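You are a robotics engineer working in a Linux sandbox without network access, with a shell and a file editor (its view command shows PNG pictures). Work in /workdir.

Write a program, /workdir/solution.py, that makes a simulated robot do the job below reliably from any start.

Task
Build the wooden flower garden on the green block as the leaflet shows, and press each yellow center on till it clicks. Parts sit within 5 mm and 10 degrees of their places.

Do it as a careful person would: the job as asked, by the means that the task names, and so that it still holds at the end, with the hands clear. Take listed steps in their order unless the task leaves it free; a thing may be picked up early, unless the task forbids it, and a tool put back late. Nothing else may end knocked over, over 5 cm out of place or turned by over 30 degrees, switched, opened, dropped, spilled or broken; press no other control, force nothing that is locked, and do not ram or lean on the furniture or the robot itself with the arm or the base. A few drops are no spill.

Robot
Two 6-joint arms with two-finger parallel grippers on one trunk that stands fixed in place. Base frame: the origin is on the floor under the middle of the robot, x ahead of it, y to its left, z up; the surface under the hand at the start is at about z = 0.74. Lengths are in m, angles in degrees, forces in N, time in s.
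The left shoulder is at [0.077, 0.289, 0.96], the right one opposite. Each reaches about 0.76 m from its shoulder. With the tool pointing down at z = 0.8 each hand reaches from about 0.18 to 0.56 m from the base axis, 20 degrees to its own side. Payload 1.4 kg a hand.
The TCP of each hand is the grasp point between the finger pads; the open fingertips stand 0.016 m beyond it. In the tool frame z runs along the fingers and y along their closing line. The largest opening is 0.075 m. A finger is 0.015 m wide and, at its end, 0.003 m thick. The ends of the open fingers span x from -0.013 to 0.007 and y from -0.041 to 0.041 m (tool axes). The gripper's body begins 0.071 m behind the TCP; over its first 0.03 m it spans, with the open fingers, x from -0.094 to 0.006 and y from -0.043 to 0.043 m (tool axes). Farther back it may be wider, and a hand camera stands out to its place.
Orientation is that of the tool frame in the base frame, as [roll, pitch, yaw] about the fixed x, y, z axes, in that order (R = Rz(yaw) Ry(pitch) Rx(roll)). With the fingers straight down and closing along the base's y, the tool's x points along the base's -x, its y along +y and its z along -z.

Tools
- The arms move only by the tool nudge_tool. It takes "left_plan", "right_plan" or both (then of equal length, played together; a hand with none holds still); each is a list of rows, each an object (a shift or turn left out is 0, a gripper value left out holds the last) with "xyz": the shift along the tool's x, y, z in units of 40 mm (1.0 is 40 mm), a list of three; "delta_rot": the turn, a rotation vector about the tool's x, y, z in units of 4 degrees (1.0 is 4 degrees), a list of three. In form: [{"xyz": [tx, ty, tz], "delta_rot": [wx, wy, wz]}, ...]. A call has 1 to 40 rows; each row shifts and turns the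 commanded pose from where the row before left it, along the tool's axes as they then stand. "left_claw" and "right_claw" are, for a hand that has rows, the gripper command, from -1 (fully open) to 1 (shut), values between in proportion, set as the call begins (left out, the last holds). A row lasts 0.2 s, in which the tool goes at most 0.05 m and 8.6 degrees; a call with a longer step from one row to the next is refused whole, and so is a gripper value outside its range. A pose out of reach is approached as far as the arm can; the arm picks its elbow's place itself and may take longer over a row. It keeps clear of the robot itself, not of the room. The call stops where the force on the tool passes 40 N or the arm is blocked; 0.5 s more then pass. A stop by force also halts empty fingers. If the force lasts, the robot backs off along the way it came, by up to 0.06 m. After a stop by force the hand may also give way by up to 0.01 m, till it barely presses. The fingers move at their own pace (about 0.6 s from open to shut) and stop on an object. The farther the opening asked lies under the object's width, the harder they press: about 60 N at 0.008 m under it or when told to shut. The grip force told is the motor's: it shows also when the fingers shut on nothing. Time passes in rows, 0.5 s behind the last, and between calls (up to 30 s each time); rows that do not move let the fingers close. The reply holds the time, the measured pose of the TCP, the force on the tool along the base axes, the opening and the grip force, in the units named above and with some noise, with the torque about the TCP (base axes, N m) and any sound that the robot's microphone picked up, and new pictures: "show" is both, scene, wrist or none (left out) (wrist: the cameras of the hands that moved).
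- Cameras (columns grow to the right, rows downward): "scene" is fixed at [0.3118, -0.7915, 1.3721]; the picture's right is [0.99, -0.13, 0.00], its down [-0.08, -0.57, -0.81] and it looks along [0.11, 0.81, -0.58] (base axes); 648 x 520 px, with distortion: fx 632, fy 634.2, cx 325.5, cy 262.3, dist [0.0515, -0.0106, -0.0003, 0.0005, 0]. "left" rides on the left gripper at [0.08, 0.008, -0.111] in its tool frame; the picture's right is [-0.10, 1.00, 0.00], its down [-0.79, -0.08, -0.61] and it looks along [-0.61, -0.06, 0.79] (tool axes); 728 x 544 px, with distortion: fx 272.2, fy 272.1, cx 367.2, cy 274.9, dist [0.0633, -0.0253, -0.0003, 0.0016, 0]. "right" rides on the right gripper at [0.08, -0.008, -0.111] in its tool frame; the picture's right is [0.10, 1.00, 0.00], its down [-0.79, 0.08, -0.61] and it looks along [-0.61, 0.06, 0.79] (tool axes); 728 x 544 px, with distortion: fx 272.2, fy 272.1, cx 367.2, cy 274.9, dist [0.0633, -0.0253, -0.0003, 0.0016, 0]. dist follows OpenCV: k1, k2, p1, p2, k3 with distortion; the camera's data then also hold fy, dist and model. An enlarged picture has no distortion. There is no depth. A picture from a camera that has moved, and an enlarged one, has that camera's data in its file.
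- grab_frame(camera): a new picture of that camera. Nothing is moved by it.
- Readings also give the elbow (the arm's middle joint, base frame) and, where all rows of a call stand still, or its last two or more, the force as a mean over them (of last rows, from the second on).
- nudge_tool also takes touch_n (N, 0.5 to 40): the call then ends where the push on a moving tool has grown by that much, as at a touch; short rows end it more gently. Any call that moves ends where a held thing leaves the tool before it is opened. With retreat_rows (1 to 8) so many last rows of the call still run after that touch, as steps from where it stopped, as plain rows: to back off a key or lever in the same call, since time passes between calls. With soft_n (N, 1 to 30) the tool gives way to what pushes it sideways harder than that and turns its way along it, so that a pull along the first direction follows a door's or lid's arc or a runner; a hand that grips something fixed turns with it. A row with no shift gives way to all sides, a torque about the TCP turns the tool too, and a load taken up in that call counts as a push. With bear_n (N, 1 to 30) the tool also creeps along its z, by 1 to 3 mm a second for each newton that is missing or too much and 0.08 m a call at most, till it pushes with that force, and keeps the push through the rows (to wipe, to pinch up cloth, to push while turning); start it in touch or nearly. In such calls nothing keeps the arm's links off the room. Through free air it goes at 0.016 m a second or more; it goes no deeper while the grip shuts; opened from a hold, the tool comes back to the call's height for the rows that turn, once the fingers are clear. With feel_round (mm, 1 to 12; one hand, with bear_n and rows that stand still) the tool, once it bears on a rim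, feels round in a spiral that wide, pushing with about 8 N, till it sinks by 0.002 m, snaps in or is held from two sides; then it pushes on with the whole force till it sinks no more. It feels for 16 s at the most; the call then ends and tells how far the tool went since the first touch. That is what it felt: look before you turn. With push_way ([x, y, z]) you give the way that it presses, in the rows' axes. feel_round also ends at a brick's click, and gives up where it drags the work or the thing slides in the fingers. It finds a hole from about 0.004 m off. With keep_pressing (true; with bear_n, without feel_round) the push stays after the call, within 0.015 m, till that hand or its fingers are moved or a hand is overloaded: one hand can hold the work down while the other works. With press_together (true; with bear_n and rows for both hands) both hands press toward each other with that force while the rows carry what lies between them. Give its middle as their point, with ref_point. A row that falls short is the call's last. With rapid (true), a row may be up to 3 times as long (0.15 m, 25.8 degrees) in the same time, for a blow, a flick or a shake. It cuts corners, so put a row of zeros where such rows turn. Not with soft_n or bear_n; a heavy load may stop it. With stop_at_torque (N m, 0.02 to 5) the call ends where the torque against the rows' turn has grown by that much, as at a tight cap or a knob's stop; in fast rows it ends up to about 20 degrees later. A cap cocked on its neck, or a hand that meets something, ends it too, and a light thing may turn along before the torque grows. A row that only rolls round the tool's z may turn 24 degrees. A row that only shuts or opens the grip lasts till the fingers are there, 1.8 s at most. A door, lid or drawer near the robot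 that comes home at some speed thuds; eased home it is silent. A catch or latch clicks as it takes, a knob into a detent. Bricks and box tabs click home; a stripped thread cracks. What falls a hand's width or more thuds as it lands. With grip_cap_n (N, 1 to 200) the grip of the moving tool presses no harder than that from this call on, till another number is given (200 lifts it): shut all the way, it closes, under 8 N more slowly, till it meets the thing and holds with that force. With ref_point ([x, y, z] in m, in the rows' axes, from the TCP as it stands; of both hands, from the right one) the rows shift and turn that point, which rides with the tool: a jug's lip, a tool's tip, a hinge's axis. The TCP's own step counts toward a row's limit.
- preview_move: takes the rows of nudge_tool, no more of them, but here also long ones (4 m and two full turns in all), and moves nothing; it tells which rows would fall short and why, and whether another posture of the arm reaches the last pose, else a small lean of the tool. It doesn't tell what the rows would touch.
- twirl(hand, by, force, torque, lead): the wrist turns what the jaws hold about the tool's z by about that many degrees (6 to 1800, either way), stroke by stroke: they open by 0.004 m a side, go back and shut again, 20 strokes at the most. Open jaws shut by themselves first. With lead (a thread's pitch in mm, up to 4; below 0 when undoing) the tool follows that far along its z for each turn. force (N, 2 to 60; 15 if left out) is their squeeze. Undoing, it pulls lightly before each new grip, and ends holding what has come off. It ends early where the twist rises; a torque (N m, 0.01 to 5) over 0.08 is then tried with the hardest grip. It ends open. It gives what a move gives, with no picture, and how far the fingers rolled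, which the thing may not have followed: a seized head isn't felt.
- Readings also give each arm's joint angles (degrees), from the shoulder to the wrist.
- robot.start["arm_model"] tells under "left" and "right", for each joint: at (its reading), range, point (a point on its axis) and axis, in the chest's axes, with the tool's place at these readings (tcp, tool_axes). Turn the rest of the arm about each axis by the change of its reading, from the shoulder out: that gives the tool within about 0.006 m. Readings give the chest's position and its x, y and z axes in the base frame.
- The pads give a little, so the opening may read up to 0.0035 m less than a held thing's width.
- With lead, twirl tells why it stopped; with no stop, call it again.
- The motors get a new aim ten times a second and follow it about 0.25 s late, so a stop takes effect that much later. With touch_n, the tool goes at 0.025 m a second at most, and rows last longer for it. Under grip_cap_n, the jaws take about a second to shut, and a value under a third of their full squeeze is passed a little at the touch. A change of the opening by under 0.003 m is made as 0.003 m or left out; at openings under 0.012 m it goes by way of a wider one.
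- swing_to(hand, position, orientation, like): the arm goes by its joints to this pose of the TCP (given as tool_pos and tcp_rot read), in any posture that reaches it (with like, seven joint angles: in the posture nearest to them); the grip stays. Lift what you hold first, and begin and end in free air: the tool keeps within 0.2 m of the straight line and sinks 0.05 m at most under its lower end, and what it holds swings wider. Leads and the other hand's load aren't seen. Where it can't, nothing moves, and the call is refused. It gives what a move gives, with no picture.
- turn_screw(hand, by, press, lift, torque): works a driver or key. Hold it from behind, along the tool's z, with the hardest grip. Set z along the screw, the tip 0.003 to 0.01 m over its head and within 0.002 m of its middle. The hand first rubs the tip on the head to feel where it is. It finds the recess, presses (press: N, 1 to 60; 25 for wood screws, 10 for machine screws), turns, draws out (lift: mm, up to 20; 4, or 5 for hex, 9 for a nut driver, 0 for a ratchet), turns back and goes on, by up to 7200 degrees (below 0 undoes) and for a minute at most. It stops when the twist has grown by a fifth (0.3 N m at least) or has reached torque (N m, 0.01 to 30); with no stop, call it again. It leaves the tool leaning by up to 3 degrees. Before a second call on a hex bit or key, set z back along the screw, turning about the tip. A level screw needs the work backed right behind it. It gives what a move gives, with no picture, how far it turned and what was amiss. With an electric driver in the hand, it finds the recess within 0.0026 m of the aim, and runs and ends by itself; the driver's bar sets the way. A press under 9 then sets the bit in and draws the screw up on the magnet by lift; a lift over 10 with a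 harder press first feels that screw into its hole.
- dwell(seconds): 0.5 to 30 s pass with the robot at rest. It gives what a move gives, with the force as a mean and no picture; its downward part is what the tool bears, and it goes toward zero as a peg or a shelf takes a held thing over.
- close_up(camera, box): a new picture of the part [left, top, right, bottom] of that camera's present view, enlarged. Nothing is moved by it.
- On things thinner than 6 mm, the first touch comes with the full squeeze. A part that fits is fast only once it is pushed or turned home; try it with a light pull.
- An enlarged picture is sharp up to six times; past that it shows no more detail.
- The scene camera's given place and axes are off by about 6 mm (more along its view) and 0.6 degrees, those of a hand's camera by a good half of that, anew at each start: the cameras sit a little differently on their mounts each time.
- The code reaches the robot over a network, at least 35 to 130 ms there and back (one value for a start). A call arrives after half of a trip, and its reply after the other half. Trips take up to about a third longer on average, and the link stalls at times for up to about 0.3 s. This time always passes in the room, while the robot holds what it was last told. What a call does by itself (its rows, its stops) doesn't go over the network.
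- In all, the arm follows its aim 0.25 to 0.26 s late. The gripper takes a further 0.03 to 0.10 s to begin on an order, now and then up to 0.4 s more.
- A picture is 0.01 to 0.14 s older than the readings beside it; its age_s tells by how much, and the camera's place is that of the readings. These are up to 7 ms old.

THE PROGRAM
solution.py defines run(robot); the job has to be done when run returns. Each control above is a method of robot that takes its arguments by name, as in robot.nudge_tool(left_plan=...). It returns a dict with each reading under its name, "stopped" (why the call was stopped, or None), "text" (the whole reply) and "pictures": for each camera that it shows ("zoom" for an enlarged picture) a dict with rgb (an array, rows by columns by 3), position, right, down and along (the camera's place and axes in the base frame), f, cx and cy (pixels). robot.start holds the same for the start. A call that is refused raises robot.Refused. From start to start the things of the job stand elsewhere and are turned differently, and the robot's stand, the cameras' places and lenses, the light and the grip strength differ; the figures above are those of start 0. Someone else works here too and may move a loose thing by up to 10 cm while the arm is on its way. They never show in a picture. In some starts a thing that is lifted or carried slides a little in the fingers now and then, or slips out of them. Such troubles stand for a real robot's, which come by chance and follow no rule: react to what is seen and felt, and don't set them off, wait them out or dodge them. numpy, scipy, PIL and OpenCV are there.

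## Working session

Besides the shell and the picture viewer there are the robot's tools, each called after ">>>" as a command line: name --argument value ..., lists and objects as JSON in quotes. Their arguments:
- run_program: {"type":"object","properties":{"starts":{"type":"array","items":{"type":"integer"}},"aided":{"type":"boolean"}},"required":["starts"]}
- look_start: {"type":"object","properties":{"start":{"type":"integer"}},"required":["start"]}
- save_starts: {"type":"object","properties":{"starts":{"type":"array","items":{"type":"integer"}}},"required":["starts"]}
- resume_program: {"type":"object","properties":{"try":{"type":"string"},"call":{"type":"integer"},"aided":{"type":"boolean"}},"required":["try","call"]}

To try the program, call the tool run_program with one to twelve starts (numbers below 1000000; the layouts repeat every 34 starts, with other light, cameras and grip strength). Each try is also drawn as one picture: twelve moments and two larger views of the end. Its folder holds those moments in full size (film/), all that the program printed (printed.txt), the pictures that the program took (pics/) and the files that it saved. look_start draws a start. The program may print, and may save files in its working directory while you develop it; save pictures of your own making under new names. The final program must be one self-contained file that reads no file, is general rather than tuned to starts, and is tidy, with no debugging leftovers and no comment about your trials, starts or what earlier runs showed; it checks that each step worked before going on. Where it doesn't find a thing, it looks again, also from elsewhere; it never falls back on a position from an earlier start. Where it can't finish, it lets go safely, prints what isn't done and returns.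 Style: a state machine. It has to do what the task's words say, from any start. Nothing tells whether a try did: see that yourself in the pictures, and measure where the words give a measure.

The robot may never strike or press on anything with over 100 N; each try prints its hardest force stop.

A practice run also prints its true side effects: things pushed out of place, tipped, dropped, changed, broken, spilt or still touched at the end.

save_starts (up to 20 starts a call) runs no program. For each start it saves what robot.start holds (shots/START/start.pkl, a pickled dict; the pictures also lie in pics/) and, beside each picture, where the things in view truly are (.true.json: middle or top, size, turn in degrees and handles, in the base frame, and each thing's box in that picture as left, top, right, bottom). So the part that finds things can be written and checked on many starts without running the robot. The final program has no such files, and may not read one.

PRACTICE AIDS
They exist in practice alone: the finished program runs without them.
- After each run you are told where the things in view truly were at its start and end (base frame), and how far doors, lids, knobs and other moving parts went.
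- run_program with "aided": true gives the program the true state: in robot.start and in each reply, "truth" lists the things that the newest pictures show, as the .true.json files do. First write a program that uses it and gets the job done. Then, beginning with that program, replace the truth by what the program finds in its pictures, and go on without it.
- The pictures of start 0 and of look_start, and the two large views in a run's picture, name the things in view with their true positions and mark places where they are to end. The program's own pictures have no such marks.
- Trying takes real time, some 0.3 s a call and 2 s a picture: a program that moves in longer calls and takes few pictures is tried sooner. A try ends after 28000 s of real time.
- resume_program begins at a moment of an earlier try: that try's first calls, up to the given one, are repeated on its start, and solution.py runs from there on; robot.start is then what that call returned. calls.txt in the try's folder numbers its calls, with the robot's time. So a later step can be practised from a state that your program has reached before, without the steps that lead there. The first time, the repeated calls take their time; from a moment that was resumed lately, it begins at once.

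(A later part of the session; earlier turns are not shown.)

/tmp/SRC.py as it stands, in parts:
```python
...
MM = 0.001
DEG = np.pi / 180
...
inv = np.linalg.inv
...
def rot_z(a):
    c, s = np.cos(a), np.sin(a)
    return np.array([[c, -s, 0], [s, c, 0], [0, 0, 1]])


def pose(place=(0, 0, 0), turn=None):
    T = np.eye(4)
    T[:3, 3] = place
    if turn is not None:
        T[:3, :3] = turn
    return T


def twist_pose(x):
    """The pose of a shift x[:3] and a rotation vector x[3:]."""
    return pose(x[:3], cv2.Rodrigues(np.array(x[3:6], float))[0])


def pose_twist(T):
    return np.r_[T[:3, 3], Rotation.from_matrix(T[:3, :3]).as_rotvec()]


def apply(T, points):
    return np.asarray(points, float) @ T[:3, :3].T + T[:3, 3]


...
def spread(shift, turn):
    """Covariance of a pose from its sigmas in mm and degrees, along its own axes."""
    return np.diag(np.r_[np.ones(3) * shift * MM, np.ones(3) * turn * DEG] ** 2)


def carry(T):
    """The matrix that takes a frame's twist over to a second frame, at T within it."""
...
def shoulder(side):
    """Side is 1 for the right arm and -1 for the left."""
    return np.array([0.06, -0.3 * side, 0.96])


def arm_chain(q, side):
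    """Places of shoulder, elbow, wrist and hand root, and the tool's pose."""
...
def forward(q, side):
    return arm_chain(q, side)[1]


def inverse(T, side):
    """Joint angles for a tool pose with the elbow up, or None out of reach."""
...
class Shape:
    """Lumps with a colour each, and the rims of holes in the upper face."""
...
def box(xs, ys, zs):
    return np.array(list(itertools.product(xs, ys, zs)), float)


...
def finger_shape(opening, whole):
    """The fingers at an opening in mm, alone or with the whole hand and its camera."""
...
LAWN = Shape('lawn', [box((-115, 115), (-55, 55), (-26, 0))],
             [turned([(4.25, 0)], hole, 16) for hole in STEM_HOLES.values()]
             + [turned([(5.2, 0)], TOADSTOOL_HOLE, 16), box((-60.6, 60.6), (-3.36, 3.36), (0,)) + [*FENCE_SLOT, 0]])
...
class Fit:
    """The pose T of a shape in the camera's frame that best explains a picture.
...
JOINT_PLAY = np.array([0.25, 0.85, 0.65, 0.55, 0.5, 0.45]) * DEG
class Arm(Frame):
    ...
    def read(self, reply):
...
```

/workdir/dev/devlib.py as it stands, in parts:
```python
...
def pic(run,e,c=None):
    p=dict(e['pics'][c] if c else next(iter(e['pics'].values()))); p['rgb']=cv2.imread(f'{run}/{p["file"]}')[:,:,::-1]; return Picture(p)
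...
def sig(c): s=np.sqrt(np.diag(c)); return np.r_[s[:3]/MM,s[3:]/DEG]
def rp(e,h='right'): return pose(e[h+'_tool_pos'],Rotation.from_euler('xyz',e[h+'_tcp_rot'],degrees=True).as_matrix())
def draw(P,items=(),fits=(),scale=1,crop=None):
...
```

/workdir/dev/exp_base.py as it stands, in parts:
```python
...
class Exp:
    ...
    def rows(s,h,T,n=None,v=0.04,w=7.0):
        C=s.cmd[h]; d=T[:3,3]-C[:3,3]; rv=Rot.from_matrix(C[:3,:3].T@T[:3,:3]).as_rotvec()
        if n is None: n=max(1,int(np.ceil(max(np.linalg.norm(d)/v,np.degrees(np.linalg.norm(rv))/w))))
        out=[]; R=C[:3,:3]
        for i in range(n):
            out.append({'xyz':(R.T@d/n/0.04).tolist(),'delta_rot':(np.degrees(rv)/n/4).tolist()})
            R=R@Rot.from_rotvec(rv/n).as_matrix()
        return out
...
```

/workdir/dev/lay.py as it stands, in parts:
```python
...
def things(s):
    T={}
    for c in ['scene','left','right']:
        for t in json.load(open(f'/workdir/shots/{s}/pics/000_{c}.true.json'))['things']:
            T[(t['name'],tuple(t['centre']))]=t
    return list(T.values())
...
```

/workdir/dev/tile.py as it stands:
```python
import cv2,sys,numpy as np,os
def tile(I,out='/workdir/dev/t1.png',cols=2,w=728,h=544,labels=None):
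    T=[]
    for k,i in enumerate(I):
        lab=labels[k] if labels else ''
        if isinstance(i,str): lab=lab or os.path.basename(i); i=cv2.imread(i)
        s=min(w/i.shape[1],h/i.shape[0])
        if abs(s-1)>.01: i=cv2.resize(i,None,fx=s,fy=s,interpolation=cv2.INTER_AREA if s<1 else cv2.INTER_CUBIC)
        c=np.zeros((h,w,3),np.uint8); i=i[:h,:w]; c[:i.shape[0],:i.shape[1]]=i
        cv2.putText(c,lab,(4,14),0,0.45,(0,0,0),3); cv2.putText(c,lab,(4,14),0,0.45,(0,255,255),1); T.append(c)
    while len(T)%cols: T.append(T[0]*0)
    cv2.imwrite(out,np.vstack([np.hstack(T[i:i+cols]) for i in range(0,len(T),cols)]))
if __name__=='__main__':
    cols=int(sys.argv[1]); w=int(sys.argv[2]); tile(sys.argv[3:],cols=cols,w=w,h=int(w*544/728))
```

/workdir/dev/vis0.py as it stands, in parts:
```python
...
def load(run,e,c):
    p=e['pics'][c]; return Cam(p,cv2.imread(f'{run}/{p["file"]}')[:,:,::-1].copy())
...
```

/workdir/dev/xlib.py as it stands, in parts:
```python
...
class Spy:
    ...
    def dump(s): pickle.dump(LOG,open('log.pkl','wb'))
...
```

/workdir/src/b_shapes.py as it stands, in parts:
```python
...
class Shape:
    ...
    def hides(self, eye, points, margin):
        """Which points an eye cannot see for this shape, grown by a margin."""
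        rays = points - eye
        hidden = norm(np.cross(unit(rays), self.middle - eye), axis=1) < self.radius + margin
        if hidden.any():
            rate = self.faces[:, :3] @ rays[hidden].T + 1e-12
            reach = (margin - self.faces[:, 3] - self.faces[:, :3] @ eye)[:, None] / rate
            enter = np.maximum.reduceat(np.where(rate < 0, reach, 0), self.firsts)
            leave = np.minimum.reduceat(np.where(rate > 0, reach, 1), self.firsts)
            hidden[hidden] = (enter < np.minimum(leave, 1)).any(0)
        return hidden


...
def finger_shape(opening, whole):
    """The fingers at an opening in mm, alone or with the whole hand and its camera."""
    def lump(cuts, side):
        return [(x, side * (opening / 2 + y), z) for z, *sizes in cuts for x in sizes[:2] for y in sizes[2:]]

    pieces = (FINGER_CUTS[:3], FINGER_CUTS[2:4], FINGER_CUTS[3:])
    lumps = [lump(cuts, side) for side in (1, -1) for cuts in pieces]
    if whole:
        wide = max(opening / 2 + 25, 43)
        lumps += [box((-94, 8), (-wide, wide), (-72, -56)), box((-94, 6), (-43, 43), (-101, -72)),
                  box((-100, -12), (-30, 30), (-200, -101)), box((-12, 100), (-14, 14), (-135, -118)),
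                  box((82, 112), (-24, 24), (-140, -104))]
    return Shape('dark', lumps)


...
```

```bash
cd /workdir; cat > dev/fit7.py <<'E'
from devlib import *
from lay import things
OUT={}
for st in(0,4,9,28):
    run=f'runs/007_start{st}'; L=pickle.load(open(run+'/log.pkl','rb'))
    lw=[t for t in things(st) if t['name']=='lawn block'][0]; W=pose([*lw['centre'][:2],.766],rot_z(lw['yaw']*DEG))
    for h,sd in(('right',1),('left',-1)):
        P=pic(run,L[0],h); G=inv(P.told)@rp(L[0],h)
        f=Fit(P,finger_shape(75,False),G,carry(G)@spread(3,.35)@carry(G).T,[(Shape('dark',[box((-99,9),(-70,70),(-100,-42))]),G)])
        Mi=f.T; rows=[]
        for i,e in enumerate(L):
            if h not in e['pics']: continue
            P=pic(run,e,h); T=rp(e,h); G=inv(P.told)@W
            A=carry(inv(T)@W); cov=A@spread(6,2.5)@A.T
            scr=[(finger_shape(round(e[h+'_opening']/MM),True),Mi)]
            best=None
            starts=[G]+([inv(P.told)@T@rows[-1]['E']@inv(T)@W] if rows else [])
            for s in starts:
                F=Fit(P,LAWN,G,cov,scr,start=s)
                if best is None or F.support>best.support: best=F
            F=best
            if F.support>.7 and F.count>40:
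                rows.append(dict(i=i,tag=e['tag'],q=inverse(T,sd),T=T,X=F.T,cov=F.cov,Mi=Mi,W=W,E=inv(T)@P.told@F.T@inv(W)@T,force=e[h+'_ft_force'],aim=e['extra'].get('aim'),true=W@inv(F.T)@Mi))
            else: print('fail',st,h,i,F.support,F.count)
        OUT[st,h]=rows
        er=np.array([np.r_[(r['true'][:3,3]-r['T'][:3,3])/MM,Rotation.from_matrix(r['true'][:3,:3]@r['T'][:3,:3].T).as_rotvec()/DEG] for r in rows if r['tag']=='big'])
        print(st,h,len(rows),'mean',er.mean(0),'sd',er.std(0),'sig',np.median([sig(r['cov']) for r in rows],0))
pickle.dump(OUT,open('dev/fit7.pkl','wb'))
E
python3 dev/fit7.py
```

```text
fail 0 right 0 0.0 0
fail 0 right 2 0.0 0
fail 0 right 3 0.0 0
fail 0 right 4 0.0 0
fail 0 right 8 0.0 0
fail 0 right 9 0.0 0
fail 0 right 10 0.0 0
fail 0 right 14 0.0 0
fail 0 right 15 0.0 0
fail 0 right 16 0.0 0
fail 0 right 20 0.0 0
fail 0 right 21 0.0 0
fail 0 right 22 0.0 0
fail 0 right 26 0.0 0
fail 0 right 27 0.0 0
fail 0 right 28 0.0 0
fail 0 right 32 0.0 0
fail 0 right 33 0.0 0
fail 0 right 34 0.0 0
fail 0 right 38 0.0 0
fail 0 right 39 0.0 0
fail 0 right 40 0.0 0
fail 0 right 44 0.0 0
fail 0 right 45 0.0 0
fail 0 right 46 0.0 0
fail 0 right 50 0.0 0
fail 0 right 51 0.0 0
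fail 0 right 52 0.0 0
fail 0 right 56 0.0 0
fail 0 right 57 0.0 0
fail 0 right 58 0.0 0
fail 0 right 62 0.0 0
fail 0 right 63 0.0 0
fail 0 right 64 0.0 0
fail 0 right 68 0.0 0
fail 0 right 69 0.0 0
fail 0 right 70 0.0 0
fail 0 right 74 0.0 0
fail 0 right 75 0.0 0
fail 0 right 76 0.0 0
fail 0 right 80 0.0 0
fail 0 right 81 0.0 0
fail 0 right 82 0.0 0
fail 0 right 83 0.0 0
fail 0 right 84 0.0 0
fail 0 right 85 0.0 0
fail 0 right 86 0.0 0
fail 0 right 87 0.0 0
fail 0 right 88 0.0 0
fail 0 right 89 0.0 0
fail 0 right 90 0.0 0
fail 0 right 91 0.0 0
fail 0 right 92 0.0 0
fail 0 right 93 0.0 0
fail 0 right 94 0.0 0
fail 0 right 95 0.0 0
fail 0 right 96 0.0 0
fail 0 right 97 0.0 0
0 right 0 mean nan sd nan sig nan
0 left 19 mean [-0.56 -5.03  3.00 -0.99 -1.87 -0.96] sd [ 1.26  2.79  2.88  0.47  0.48  0.22] sig [ 0.41  0.15  0.51  0.29  0.16  0.09]
fail 4 right 0 0.0 0
fail 4 right 2 0.0 0
fail 4 right 3 0.0 0
fail 4 right 4 0.0 0
fail 4 right 8 0.0 0
fail 4 right 9 0.0 0
fail 4 right 10 0.0 0
fail 4 right 14 0.0 0
fail 4 right 15 0.0 0
fail 4 right 16 0.0 0
fail 4 right 20 0.0 0
fail 4 right 21 0.0 0
fail 4 right 22 0.0 0
fail 4 right 26 0.0 0
fail 4 right 27 0.0 0
fail 4 right 28 0.0 0
fail 4 right 32 0.0 0
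fail 4 right 33 0.0 0
fail 4 right 34 0.0 0
fail 4 right 38 0.0 0
fail 4 right 39 0.0 0
fail 4 right 40 0.0 0
fail 4 right 44 0.0 0
fail 4 right 45 0.0 0
fail 4 right 46 0.0 0
fail 4 right 50 0.0 0
fail 4 right 51 0.0 0
fail 4 right 52 0.0 0
fail 4 right 56 0.0 0
fail 4 right 57 0.0 0
fail 4 right 58 0.0 0
fail 4 right 62 0.0 0
fail 4 right 63 0.0 0
fail 4 right 64 0.0 0
fail 4 right 68 0.0 0
fail 4 right 69 0.0 0
fail 4 right 70 0.0 0
fail 4 right 74 0.0 0
fail 4 right 75 0.0 0
fail 4 right 76 0.0 0
fail 4 right 80 0.0 0
fail 4 right 81 0.0 0
fail 4 right 82 0.0 0
fail 4 right 83 0.0 0
fail 4 right 84 0.0 0
fail 4 right 85 0.0 0
fail 4 right 86 0.0 0
fail 4 right 87 0.0 0
fail 4 right 88 0.0 0
fail 4 right 89 0.0 0
fail 4 right 90 0.0 0
fail 4 right 91 0.0 0
fail 4 right 92 0.0 0
fail 4 right 93 0.0 0
fail 4 right 94 0.0 0
fail 4 right 95 0.0 0
fail 4 right 96 0.0 0
fail 4 right 97 0.0 0
4 right 0 mean nan sd nan sig nan
fail 4 left 0 0.0 0
fail 4 left 99 0.0 0
fail 4 left 100 0.0 0
fail 4 left 101 0.0 0
fail 4 left 105 0.0 0
fail 4 left 106 0.0 0
fail 4 left 107 0.0 0
fail 4 left 111 0.0 0
fail 4 left 112 0.0 0
fail 4 left 113 0.0 0
fail 4 left 117 0.0 0
fail 4 left 118 0.0 0
fail 4 left 119 0.0 0
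fail 4 left 123 0.0 0
fail 4 left 124 0.0 0
fail 4 left 125 0.0 0
fail 4 left 129 0.0 0
fail 4 left 130 0.0 0
fail 4 left 131 0.0 0
4 left 0 mean nan sd nan sig nan
fail 9 right 0 0.0 0
fail 9 right 2 0.0 0
fail 9 right 3 0.0 0
fail 9 right 4 0.0 0
fail 9 right 8 0.0 0
fail 9 right 9 0.0 0
fail 9 right 10 0.0 0
fail 9 right 14 0.0 0
fail 9 right 15 0.0 0
fail 9 right 16 0.0 0
fail 9 right 20 0.0 0
fail 9 right 21 0.0 0
fail 9 right 22 0.0 0
fail 9 right 26 0.0 0
fail 9 right 27 0.0 0
fail 9 right 28 0.0 0
fail 9 right 32 0.0 0
fail 9 right 33 0.0 0
fail 9 right 34 0.0 0
fail 9 right 38 0.0 0
fail 9 right 39 0.0 0
fail 9 right 40 0.0 0
fail 9 right 44 0.0 0
fail 9 right 45 0.0 0
fail 9 right 46 0.0 0
fail 9 right 50 0.0 0
fail 9 right 51 0.0 0
fail 9 right 52 0.0 0
fail 9 right 56 0.0 0
fail 9 right 57 0.0 0
fail 9 right 58 0.0 0
fail 9 right 62 0.0 0
fail 9 right 63 0.0 0
fail 9 right 64 0.0 0
fail 9 right 68 0.0 0
fail 9 right 69 0.0 0
fail 9 right 70 0.0 0
fail 9 right 74 0.0 0
fail 9 right 75 0.0 0
fail 9 right 76 0.0 0
fail 9 right 80 0.0 0
fail 9 right 81 0.0 0
fail 9 right 82 0.0 0
fail 9 right 83 0.0 0
fail 9 right 84 0.0 0
fail 9 right 85 0.0 0
fail 9 right 86 0.0 0
fail 9 right 87 0.0 0
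fail 9 right 88 0.0 0
fail 9 right 89 0.0 0
fail 9 right 90 0.0 0
fail 9 right 91 0.0 0
fail 9 right 92 0.0 0
fail 9 right 93 0.0 0
fail 9 right 94 0.0 0
fail 9 right 95 0.0 0
fail 9 right 96 0.0 0
9 right 0 mean nan sd nan sig nan
fail 9 left 0 0.0 0
fail 9 left 98 0.0 0
fail 9 left 99 0.0 0
fail 9 left 100 0.0 0
fail 9 left 104 0.0 0
fail 9 left 105 0.0 0
fail 9 left 106 0.0 0
fail 9 left 110 0.0 0
fail 9 left 111 0.0 0
fail 9 left 112 0.0 0
fail 9 left 116 0.0 0
fail 9 left 117 0.0 0
fail 9 left 118 0.0 0
fail 9 left 122 0.0 0
fail 9 left 123 0.0 0
fail 9 left 124 0.0 0
fail 9 left 128 0.0 0
fail 9 left 129 0.0 0
fail 9 left 130 0.0 0
9 left 0 mean nan sd nan sig nan
28 right 58 mean [ 2.01 -4.83 -2.38 -1.27  1.08  1.79] sd [ 2.10  1.63  1.76  0.50  0.99  0.17] sig [ 0.15  0.10  0.25  0.17  0.14  0.06]
fail 28 left 0 0.0 0
fail 28 left 99 0.0 0
fail 28 left 100 0.0 0
fail 28 left 101 0.0 0
fail 28 left 105 0.0 0
fail 28 left 106 0.0 0
fail 28 left 107 0.0 0
fail 28 left 111 0.0 0
fail 28 left 112 0.0 0
fail 28 left 113 0.0 0
fail 28 left 117 0.0 0
fail 28 left 118 0.0 0
fail 28 left 119 0.0 0
fail 28 left 123 0.0 0
fail 28 left 124 0.0 0
fail 28 left 125 0.0 0
fail 28 left 129 0.0 0
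fail 28 left 130 0.0 0
fail 28 left 131 0.0 0
28 left 0 mean nan sd nan sig nan/workdir/dev/fit7.py:27: RuntimeWarning: Mean of empty slice.
  print(st,h,len(rows),'mean',er.mean(0),'sd',er.std(0),'sig',np.median([sig(r['cov']) for r in rows],0))
numpy/_core/_methods.py:144: RuntimeWarning: invalid value encountered in scalar divide
  ret = ret.dtype.type(ret / rcount)
numpy/_core/_methods.py:222: RuntimeWarning: Degrees of freedom <= 0 for slice
  ret = _var(a, axis=axis, dtype=dtype, out=out, ddof=ddof,
numpy/_core/_methods.py:180: RuntimeWarning: invalid value encountered in divide
  arrmean = um.true_divide(arrmean, div, out=arrmean,
numpy/_core/_methods.py:214: RuntimeWarning: invalid value encountered in scalar divide
  ret = ret.dtype.type(ret / rcount)
numpy/_core/fromnumeric.py:3860: RuntimeWarning: Mean of empty slice.
  return _methods._mean(a, axis=axis, dtype=dtype,
```

```bash
cd /workdir; python3 - <<'E'
s=open('src/b_shapes.py').read()
s=s.replace("(enter < np.minimum(leave, 1)).any(0)","((enter > 0) & (enter < np.minimum(leave, 1))).any(0)").replace("box((82, 112), (-24, 24), (-140, -104))","box((66, 108), (-24, 24), (-140, -100))").replace("box((-12, 100), (-14, 14), (-135, -118))","box((-12, 90), (-14, 14), (-140, -124))")
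open('src/b_shapes.py','w').write(s)
E
python3 dev/fit7.py 2>&1 | head -30
```

```text
0 right 58 mean [-1.75  3.97  1.10  0.90 -1.78  0.37] sd [ 1.49  1.23  1.26  0.27  0.36  0.14] sig [ 0.17  0.10  0.30  0.17  0.13  0.07]
0 left 19 mean [-0.56 -5.03  3.00 -0.99 -1.87 -0.96] sd [ 1.26  2.79  2.88  0.47  0.48  0.22] sig [ 0.41  0.15  0.51  0.29  0.16  0.09]
fail 4 right 51 0.0 0
fail 4 right 52 0.1016949152542373 18
4 right 56 mean [-0.04  2.28 -0.00 -0.88 -2.16  2.40] sd [ 1.85  1.44  1.90  0.36  0.96  0.30] sig [ 0.15  0.10  0.30  0.19  0.15  0.05]
4 left 19 mean [ 2.45  7.99 -2.50  1.10  1.49 -1.76] sd [ 2.33  2.36  1.88  0.66  0.41  0.15] sig [ 0.34  0.15  0.49  0.29  0.17  0.09]
fail 9 right 51 0.11949685534591195 19
fail 9 right 52 0.6153846153846154 120
9 right 55 mean [ 1.35 -2.70  0.23  0.05  0.53 -0.98] sd [ 1.38  0.85  0.81  0.25  0.57  0.19] sig [ 0.16  0.09  0.22  0.20  0.13  0.05]
9 left 19 mean [ 0.18 -5.74  1.25 -0.79 -2.75  0.26] sd [ 1.54  1.30  1.82  0.39  0.38  0.28] sig [ 0.52  0.22  0.53  0.31  0.17  0.11]
28 right 58 mean [ 2.01 -4.83 -2.38 -1.27  1.08  1.79] sd [ 2.10  1.63  1.76  0.50  0.99  0.17] sig [ 0.15  0.10  0.25  0.17  0.14  0.06]
fail 28 left 106 0.6296296296296297 51
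28 left 18 mean [-4.32 -0.23  1.31 -1.33  0.29  4.42] sd [ 1.49  2.11  1.16  0.48  0.90  0.30] sig [ 0.35  0.18  0.48  0.30  0.14  0.07]
```

```bash
cd /workdir; cat > dev/cal7.py <<'E'
from devlib import *
OUT=pickle.load(open('dev/fit7.pkl','rb'))
def jac(q,sd):
    T=forward(q,sd); J=np.zeros((6,6))
    for j in range(6):
        x=pose_twist(inv(T)@forward(q+np.eye(6)[j]*1e-6,sd))/1e-6; J[:,j]=np.r_[T[:3,:3]@x[:3],T[:3,:3]@x[3:]]
    return J
def height(q,sd):
    P,T=arm_chain(q,sd)
    return 9.8*(1.5*(P[0,2]+P[1,2])/2+1.0*(P[1,2]+P[2,2])/2+.45*(P[2,2]*.3+P[3,2]*.7)+.4*P[3,2]+.7*apply(T,[-.04,0,-.1])[2])
def grav(q,sd): return -np.array([(height(q+e*1e-5,sd)-height(q,sd))/1e-5 for e in np.eye(6)])
def fit(rows,sd,use,show=False):
    G=np.array([grav(r['q'],sd) for r in rows]); Q=np.array([r['q'] for r in rows])
    lag=np.array([np.clip((inverse(r['aim'],sd)-r['q'])/(JOINT_PLAY*.3),-1,1) if r['aim'] is not None and inverse(r['aim'],sd) is not None else np.zeros(6) for r in rows])
    S=dict(off=np.full(6,1.5),flex=np.array([1e-3,.2,.2,.8,.8,1e-3]),gain=np.full(6,1.),back=np.full(6,.3),base=np.array([3,3,3,.5,.5,1.]),mount=np.array([.4,.4,.6,.35,.35,.35]),sgn=np.full(6,.4),len=np.full(4,1.),sin=np.full(12,.5),tool=np.array([1,1,1,.5,.5,.5]))
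    keys=use; sig0=np.concatenate([S[k] for k in keys]); cuts=np.cumsum([0]+[len(S[k]) for k in keys])
    Ls=[np.linalg.cholesky(inv(r['cov']+spread(.15,.08))).T for r in rows]
    U=np.r_[[MM]*3,[DEG]*3]
    def pred(x):
        p={k:np.zeros(len(v)) for k,v in S.items()}; p.update({k:x[cuts[i]:cuts[i+1]] for i,k in enumerate(keys)})
        dq=(p['off']+p['flex']*G+p['gain']*(Q-Q.mean(0))+p['back']*lag+p['sgn']*np.tanh(G/.1)+p['sin'][:6]*np.sin(Q)+p['sin'][6:]*np.cos(Q))*DEG
        B=pose(shoulder(sd))@twist_pose(p['base']*U)@pose(-shoulder(sd))
        return [B@forward(q,sd)@twist_pose(p['tool']*U)@twist_pose(p['mount']*U) for q in Q+dq]
    def res(x): return np.concatenate([x/sig0]+[L@pose_twist(inv(r['X'])@r['Mi']@inv(T)@r['W']) for L,r,T in zip(Ls,rows,pred(x))])
    s=least_squares(res,np.zeros(len(sig0)),loss='soft_l1',f_scale=2,max_nfev=6)
    er=np.array([np.r_[(r['true'][:3,3]-T[:3,3])/MM,Rotation.from_matrix(r['true'][:3,:3]@T[:3,:3].T).as_rotvec()/DEG] for r,T in zip(rows,pred(s.x))])
    if show:
        for i,k in enumerate(keys): print('    ',k,s.x[cuts[i]:cuts[i+1]])
    return s.cost/len(rows),er.std(0),er
if __name__=='__main__':
  for key in[(0,'right'),(4,'right'),(9,'right'),(28,'right')]:
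    rows=[r for r in OUT[key] if r['tag'] in('big','small','over') and (key[0] in(0,28) or r['i']<50)]; sd=1 if key[1]=='right' else -1
    for use in(['off','base','mount'],['off','base','mount','flex'],['off','base','mount','flex','back'],['off','base','mount','flex','gain'],['off','base','mount','flex','sgn'],['off','base','mount','flex','back','sgn','gain']):
        c,e,_=fit(rows,sd,use,len(use)>6); print(key,use[3:],'%.2f'%c,e)
E
python3 dev/cal7.py
```

```text
(0, 'right') [] 26.07 [ 1.02  1.02  0.93  0.14  0.22  0.15]
(0, 'right') ['flex'] 33.98 [ 1.08  1.00  0.76  0.21  0.26  0.15]
(0, 'right') ['flex', 'back'] 33.72 [ 1.08  0.93  0.62  0.27  0.29  0.12]
(0, 'right') ['flex', 'gain'] 33.36 [ 1.07  0.98  0.76  0.22  0.26  0.15]
(0, 'right') ['flex', 'sgn'] 32.33 [ 1.06  0.98  0.74  0.22  0.26  0.14]
     off [ 0.09 -0.00 -0.03 -0.06 -0.07  0.00]
     base [-0.00  0.01 -0.01  0.04  0.03  0.09]
     mount [-0.00  0.01  0.00 -0.03 -0.02 -0.00]
     flex [-0.00  0.04 -0.16 -0.01  0.00  0.00]
     back [-0.04 -0.01 -0.02  0.04 -0.00  0.01]
     sgn [-0.00 -0.00 -0.03 -0.02  0.01  0.00]
     gain [ 0.00  0.01  0.00 -0.01 -0.00  0.01]
(0, 'right') ['flex', 'back', 'sgn', 'gain'] 33.45 [ 1.06  0.91  0.63  0.27  0.29  0.12]
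(4, 'right') [] 16.36 [ 1.84  1.01  1.47  0.40  0.91  0.18]
(4, 'right') ['flex'] 35.78 [ 1.81  1.37  1.43  0.38  0.90  0.18]
(4, 'right') ['flex', 'back'] 25.82 [ 1.92  1.18  1.44  0.39  0.91  0.16]
(4, 'right') ['flex', 'gain'] 34.11 [ 1.73  1.29  1.42  0.38  0.90  0.17]
(4, 'right') ['flex', 'sgn'] 52.28 [ 1.61  1.50  1.41  0.34  0.92  0.18]
     off [ 0.33  0.01 -0.06 -0.17  0.74 -1.11]
     base [ 0.05 -0.06 -0.02 -0.47 -0.36  0.33]
     mount [ 0.01 -0.06  0.01  0.34 -0.14 -1.05]
     flex [-0.00  0.08 -0.12  0.08 -0.01  0.00]
     back [-0.26  0.01 -0.08 -0.04 -0.07 -0.01]
     sgn [-0.00  0.01 -0.06  0.18  0.00  0.00]
     gain [ 0.07 -0.01  0.10 -0.12 -0.02 -0.02]
(4, 'right') ['flex', 'back', 'sgn', 'gain'] 30.59 [ 1.81  1.32  1.65  0.37  0.93  0.18]
(9, 'right') [] 9.90 [ 1.18  0.72  0.78  0.24  0.50  0.17]
(9, 'right') ['flex'] 9.22 [ 1.12  0.68  0.88  0.25  0.51  0.17]
(9, 'right') ['flex', 'back'] 8.65 [ 1.03  0.52  0.80  0.24  0.51  0.16]
(9, 'right') ['flex', 'gain'] 10.43 [ 1.11  0.69  0.90  0.25  0.52  0.17]
(9, 'right') ['flex', 'sgn'] 8.20 [ 1.04  0.66  0.85  0.26  0.52  0.17]
     off [-0.26 -0.04 -0.01  0.10  0.03  0.27]
     base [ 0.01 -0.00  0.02  0.07 -0.02 -0.26]
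     mount [-0.04  0.06 -0.02 -0.19 -0.05  0.22]
     flex [ 0.00 -0.02  0.07  0.04  0.00 -0.00]
     back [-0.12 -0.01  0.00 -0.05 -0.01 -0.05]
     sgn [ 0.00 -0.04 -0.01  0.12  0.01 -0.00]
     gain [ 0.00  0.02 -0.10  0.02  0.01 -0.11]
(9, 'right') ['flex', 'back', 'sgn', 'gain'] 12.94 [ 1.04  0.40  0.93  0.24  0.51  0.17]
(28, 'right') [] 20.82 [ 1.79  1.37  1.49  0.26  0.76  0.17]
(28, 'right') ['flex'] 71.37 [ 1.91  1.64  1.73  0.45  0.79  0.19]
(28, 'right') ['flex', 'back'] 70.37 [ 1.89  1.53  1.73  0.46  0.79  0.18]
(28, 'right') ['flex', 'gain'] 71.26 [ 1.91  1.64  1.74  0.45  0.79  0.19]
(28, 'right') ['flex', 'sgn'] 74.97 [ 1.90  1.65  1.74  0.45  0.80  0.19]
     off [-0.20  0.02  0.02  0.05  0.26 -0.25]
     base [ 0.04 -0.03  0.00 -0.16 -0.15 -0.20]
     mount [-0.01 -0.05 -0.00  0.10  0.04 -0.22]
     flex [ 0.00 -0.00  0.11  0.01 -0.00 -0.00]
     back [-0.04 -0.03  0.00 -0.02  0.01  0.01]
     sgn [-0.00  0.02  0.02  0.06 -0.01 -0.00]
     gain [-0.00 -0.03 -0.00  0.02 -0.01 -0.01]
(28, 'right') ['flex', 'back', 'sgn', 'gain'] 69.55 [ 1.87  1.54  1.73  0.45  0.79  0.18]
```

```bash
cd /workdir; python3 - <<'E'
s=open('dev/cal7.py').read()
s=s.replace("    s=least_squares(res,np.zeros(len(sig0)),loss='soft_l1',f_scale=2,max_nfev=6)\n","""    class s: x=np.zeros(len(sig0))
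    r=res(s.x); J=np.stack([(res(s.x+e*1e-3)-r)/1e-3 for e in np.eye(len(sig0))],1); w=np.ones(len(r))
    for it in range(6):
        s.x=s.x-np.linalg.lstsq(J*w[:,None],r*w,rcond=None)[0]; r=res(s.x); w=1/(1+(r/3)**2)**.25
    s.cost=(r**2).sum()
""")
open('dev/cal7.py','w').write(s)
E
python3 dev/cal7.py
```

```text
(0, 'right') [] 28.62 [ 0.73  0.88  0.50  0.14  0.17  0.15]
(0, 'right') ['flex'] 25.94 [ 0.75  0.83  0.43  0.11  0.18  0.14]
(0, 'right') ['flex', 'back'] 9.04 [ 0.45  0.57  0.38  0.13  0.16  0.09]
(0, 'right') ['flex', 'gain'] 25.08 [ 0.75  0.83  0.41  0.12  0.16  0.13]
(0, 'right') ['flex', 'sgn'] 23.71 [ 0.73  0.84  0.41  0.12  0.18  0.14]
     off [ 0.02  0.37 -0.79 -1.45 -0.04 -0.27]
     base [-7.86 -0.81  0.19 -0.04 -0.75  0.01]
     mount [-0.11 -0.07 -0.19 -0.08 -0.58  0.02]
     flex [ 0.00  0.04  0.07  0.13  0.53  0.00]
     back [-0.13 -0.04 -0.01 -0.02 -0.05 -0.04]
     sgn [ 0.00  0.03 -0.06  0.06  0.13  0.02]
     gain [-0.02  0.20  0.22  0.06  0.06  0.00]
(0, 'right') ['flex', 'back', 'sgn', 'gain'] 7.83 [ 0.46  0.52  0.33  0.12  0.16  0.09]
(4, 'right') [] 48.90 [ 1.64  0.87  1.47  0.30  0.92  0.17]
(4, 'right') ['flex'] 42.91 [ 1.67  0.86  1.41  0.30  0.94  0.17]
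(4, 'right') ['flex', 'back'] 34.40 [ 1.64  0.78  1.40  0.30  0.95  0.15]
(4, 'right') ['flex', 'gain'] 40.44 [ 1.62  0.87  1.38  0.30  0.93  0.17]
(4, 'right') ['flex', 'sgn'] 42.02 [ 1.63  0.94  1.41  0.31  0.95  0.16]
     off [ 0.34 -0.50 -0.10 -0.78  1.09 -2.04]
     base [-2.56  3.13 -2.37 -0.39 -0.78  0.15]
     mount [-0.24 -0.13  0.34  0.05 -0.24 -0.03]
     flex [ 0.00  0.01  0.11  0.11 -0.15  0.00]
     back [-0.11 -0.03  0.01 -0.03 -0.07 -0.06]
     sgn [-0.00 -0.04 -0.01  0.09 -0.00  0.01]
     gain [ 0.47  0.89  0.21  0.01 -0.30  0.01]
(4, 'right') ['flex', 'back', 'sgn', 'gain'] 31.12 [ 1.58  0.82  1.37  0.29  0.94  0.15]
(9, 'right') [] 26.44 [ 1.06  0.66  0.91  0.24  0.49  0.17]
(9, 'right') ['flex'] 24.14 [ 1.16  0.69  0.83  0.22  0.52  0.17]
(9, 'right') ['flex', 'back'] 17.90 [ 1.07  0.49  0.70  0.21  0.52  0.15]
(9, 'right') ['flex', 'gain'] 23.74 [ 1.14  0.67  0.84  0.21  0.51  0.16]
(9, 'right') ['flex', 'sgn'] 20.87 [ 1.10  0.67  0.77  0.23  0.52  0.16]
     off [-0.56 -1.19 -0.24  1.19 -0.16  0.32]
     base [ 2.91  2.93 -3.35  0.02 -0.18 -0.25]
     mount [-0.24  0.03 -0.27 -0.26 -0.19  0.00]
     flex [ 0.00  0.10  0.07 -0.08 -0.27 -0.00]
     back [-0.10 -0.04 -0.01 -0.01 -0.03 -0.05]
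     sgn [ 0.00 -0.08 -0.02  0.08  0.30 -0.00]
     gain [ 0.16 -0.07  0.07 -0.45  0.32  0.01]
(9, 'right') ['flex', 'back', 'sgn', 'gain'] 15.66 [ 1.00  0.47  0.67  0.20  0.50  0.15]
(28, 'right') [] 42.45 [ 1.63  0.94  1.46  0.22  0.78  0.15]
(28, 'right') ['flex'] 39.82 [ 1.63  0.91  1.39  0.20  0.78  0.15]
(28, 'right') ['flex', 'back'] 27.47 [ 1.59  0.64  1.46  0.21  0.77  0.13]
(28, 'right') ['flex', 'gain'] 38.23 [ 1.63  0.92  1.38  0.20  0.78  0.14]
(28, 'right') ['flex', 'sgn'] 36.51 [ 1.63  0.91  1.39  0.20  0.77  0.15]
     off [ 0.01 -1.28  0.62  1.21 -0.55 -1.74]
     base [ 5.55  0.20 -3.77 -0.06 -1.25  0.00]
     mount [-0.38 -0.23  0.02 -0.29  0.27  0.05]
     flex [ 0.00  0.20 -0.08 -0.02 -0.57 -0.00]
     back [-0.11 -0.04 -0.01 -0.01 -0.04 -0.04]
     sgn [ 0.00 -0.09  0.04  0.12  0.10 -0.03]
     gain [ 0.15 -0.93  0.11 -0.18 -0.59  0.02]
(28, 'right') ['flex', 'back', 'sgn', 'gain'] 25.34 [ 1.61  0.66  1.40  0.20  0.77  0.13]
```

```bash
cd /workdir; cat > dev/t.py <<'E'
from cal7 import *
for key in[(28,'right'),(4,'right')]:
    rows=[r for r in OUT[key] if r['tag'] in('big','small','over') and (key[0] in(0,28) or r['i']<30)]
    c,e,er=fit(rows,1,['off','base','mount','flex','back'],True)
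    for r,x in list(zip(rows,er))[:24]: print(r['i'],x,sig(r['cov'])[3:],np.round(r['q']/DEG))
E
python3 dev/t.py
```

```text
     off [-0.03  0.14  0.60  0.84 -0.55 -1.75]
     base [ 5.29  0.29 -2.46 -0.24 -1.11 -0.01]
     mount [-0.35 -0.17 -0.57 -0.27  0.31  0.01]
     flex [-0.00  0.04 -0.02  0.46  1.06 -0.00]
     back [-0.11 -0.04 -0.01 -0.00 -0.05 -0.04]
2 [ 2.89 -1.04  0.72  0.14  1.74 -0.09] [ 0.21  0.18  0.04] [ 37.00  35.00  85.00  59.00  91.00  44.00]
3 [-0.45  0.01 -0.31  0.11  0.02  0.06] [ 0.34  0.17  0.07] [ 39.00  24.00  92.00  52.00  77.00 -44.00]
4 [-0.32 -0.46 -0.18  0.14 -0.05 -0.03] [ 0.34  0.16  0.07] [ 39.00  25.00  91.00  52.00  77.00 -44.00]
8 [-0.61  0.92 -0.18 -0.06 -0.03  0.10] [ 0.14  0.09  0.05] [ 43.00  32.00 106.00  22.00  81.00 -22.00]
9 [-0.25  0.26 -0.93 -0.05  0.13  0.11] [ 0.29  0.14  0.10] [ 35.00  51.00  53.00  72.00  82.00 -61.00]
10 [ 0.20  0.34 -0.21 -0.02  0.04  0.06] [ 0.31  0.15  0.10] [ 35.00  52.00  50.00  73.00  82.00 -61.00]
14 [-0.36  0.10 -0.40  0.05  0.03  0.04] [ 0.19  0.16  0.06] [ 45.00  33.00  74.00  67.00  96.00  49.00]
15 [-1.23 -0.00  0.59  0.19 -0.08  0.27] [ 0.18  0.17  0.12] [  56.00   18.00  107.00   47.00  107.00   64.00]
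16 [-0.53 -0.47  0.39  0.24  0.03  0.12] [ 0.17  0.17  0.12] [  56.00   17.00  108.00   46.00  107.00   63.00]
20 [-0.20  0.07  0.27 -0.02  0.04 -0.03] [ 0.12  0.12  0.08] [  51.00   24.00  103.00   39.00   98.00   29.00]
21 [ 0.26  0.03  0.32 -0.16  0.21  0.03] [ 0.40  0.20  0.06] [ 50.00  25.00  95.00  58.00  88.00 -42.00]
22 [ 0.14 -0.49 -0.29  0.09 -0.13 -0.05] [ 0.42  0.21  0.06] [ 51.00  26.00  94.00  58.00  88.00 -41.00]
26 [ 6.87 -0.00  4.93  0.20  4.08  0.14] [ 0.25  0.20  0.05] [  48.00   35.00   78.00   64.00  102.00   76.00]
27 [-0.15  0.08  0.14 -0.02 -0.09  0.10] [ 0.27  0.17  0.08] [ 35.00  45.00  70.00  64.00  88.00 -75.00]
28 [-0.23  0.24  0.07  0.04 -0.07  0.06] [ 0.28  0.17  0.08] [ 35.00  45.00  70.00  64.00  88.00 -75.00]
32 [ 1.40 -1.64 -0.12 -0.04  0.11 -0.30] [ 0.23  0.12  0.05] [41.00 34.00 91.00 47.00 89.00 -9.00]
33 [-1.06  1.61  0.14 -0.10  0.09  0.09] [ 0.13  0.07  0.07] [  64.00   47.00   69.00   53.00  122.00   72.00]
34 [ 0.19  0.38  0.23 -0.08  0.09 -0.02] [ 0.13  0.07  0.07] [  65.00   47.00   70.00   54.00  122.00   72.00]
38 [-0.05 -0.10 -0.19  0.04 -0.18 -0.05] [ 0.12  0.15  0.05] [ 39.00  37.00  96.00  48.00  89.00  47.00]
39 [-0.22  0.29 -0.09 -0.05  0.04 -0.00] [ 0.20  0.20  0.07] [ 38.00  29.00  85.00  64.00  91.00  35.00]
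40 [ 0.10  0.62 -0.20 -0.11 -0.08  0.01] [ 0.20  0.22  0.07] [ 38.00  29.00  85.00  65.00  91.00  35.00]
44 [-0.01 -0.28 -0.20  0.05  0.00 -0.02] [ 0.10  0.12  0.04] [  37.00   29.00  105.00   39.00   96.00   44.00]
45 [ 2.74  0.35  2.77 -0.28  0.88  0.00] [ 0.39  0.33  0.11] [ 52.00  16.00  89.00  71.00  87.00 -38.00]
46 [ 2.35  1.38  2.65 -0.40  0.68 -0.02] [ 0.39  0.32  0.11] [ 52.00  16.00  88.00  72.00  86.00 -38.00]
     off [ 0.35 -0.79 -0.21 -0.81  1.20 -2.05]
     base [-3.86  2.50 -1.60 -0.78 -0.33  0.16]
     mount [-0.28 -0.24 -0.20 -0.02 -0.37  0.04]
     flex [ 0.00  0.04  0.05  0.48  0.32  0.00]
     back [-0.11 -0.06  0.01 -0.03 -0.09 -0.02]
2 [ 0.38 -0.78  0.02  0.11  0.19 -0.14] [ 0.16  0.15  0.05] [  32.00   24.00  101.00   54.00   91.00   43.00]
3 [ 0.06  0.05  0.09 -0.06 -0.03  0.02] [ 0.34  0.18  0.08] [ 33.00  13.00 106.00  49.00  77.00 -44.00]
4 [ 0.02 -0.31 -0.16  0.01 -0.06 -0.04] [ 0.32  0.17  0.08] [ 34.00  14.00 105.00  48.00  77.00 -44.00]
8 [-0.24 -0.01 -0.00 -0.03 -0.03  0.12] [ 0.15  0.10  0.07] [ 39.00  22.00 122.00  16.00  81.00 -23.00]
9 [-0.39  0.56  0.21 -0.08 -0.04  0.17] [ 0.29  0.16  0.11] [ 30.00  37.00  77.00  62.00  82.00 -61.00]
10 [-0.40  0.39 -0.03 -0.04 -0.04  0.11] [ 0.31  0.17  0.11] [ 30.00  37.00  76.00  63.00  82.00 -61.00]
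14 [-0.18  0.48  0.40  0.05  0.18  0.09] [ 0.20  0.17  0.06] [ 41.00  21.00  93.00  61.00  96.00  49.00]
15 [-1.14 -0.52  0.26  0.06 -0.15  0.29] [ 0.16  0.16  0.14] [  54.00    6.00  122.00   43.00  107.00   64.00]
16 [-1.25 -0.35  0.57  0.21 -0.14  0.25] [ 0.17  0.17  0.15] [  53.00    6.00  123.00   43.00  107.00   64.00]
20 [-0.42  0.51  1.06 -0.04  0.02 -0.03] [ 0.21  0.14  0.08] [ 55.00  37.00  68.00  71.00  96.00  57.00]
21 [ 0.49  0.26 -0.29  0.08  0.12 -0.01] [ 0.53  0.18  0.04] [ 35.00  50.00  57.00  78.00  88.00  19.00]
22 [ 0.03  0.24 -0.46 -0.03  0.03  0.06] [ 0.49  0.16  0.04] [ 36.00  50.00  58.00  76.00  88.00  19.00]
26 [ 0.56 -0.08  0.11 -0.01 -0.02 -0.19] [ 0.13  0.13  0.11] [ 38.00  15.00 126.00  13.00  90.00  -1.00]
27 [ 0.43 -0.62  0.20  0.08 -0.06 -0.19] [ 0.19  0.20  0.11] [  46.00   13.00   98.00   58.00  111.00   62.00]
28 [-0.17 -0.14  0.05  0.06 -0.06 -0.02] [ 0.18  0.19  0.11] [  47.00   12.00   98.00   59.00  111.00   62.00]
```

```bash
cd /workdir; rm -f dev/t1.png; cat > dev/t.py <<'E'
from cal7 import *
run='runs/007_start28'; L=pickle.load(open(run+'/log.pkl','rb')); ims=[]
for r in OUT[28,'right']:
    if r['i'] in(2,26,45,32):
        P=pic(run,L[r['i']],'right'); F=Fit(P,LAWN,r['X'],r['cov']*4,[(finger_shape(75,True),r['Mi'])]); print(r['i'],F.support,F.count,grav(r['q'],1))
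        px=F.outline.pixels; ims.append(draw(P,fits=[F],scale=3,crop=(*(px.min(0)-15),*(px.max(0)+15))))
tile(ims,cols=2,w=900,h=600)
E
python3 dev/t.py
```

```text
2 0.8603896103896104 265 [-0.00  9.75  4.88  0.01  0.01  0.00]
26 0.8605577689243028 216 [-0.00 10.00  5.05  0.06 -0.07  0.00]
32 0.9961832061068703 261 [-0.00  9.70  4.87  0.16  0.00  0.00]
45 0.9825581395348837 169 [-0.00  7.46  5.16  0.09  0.01 -0.00]
```

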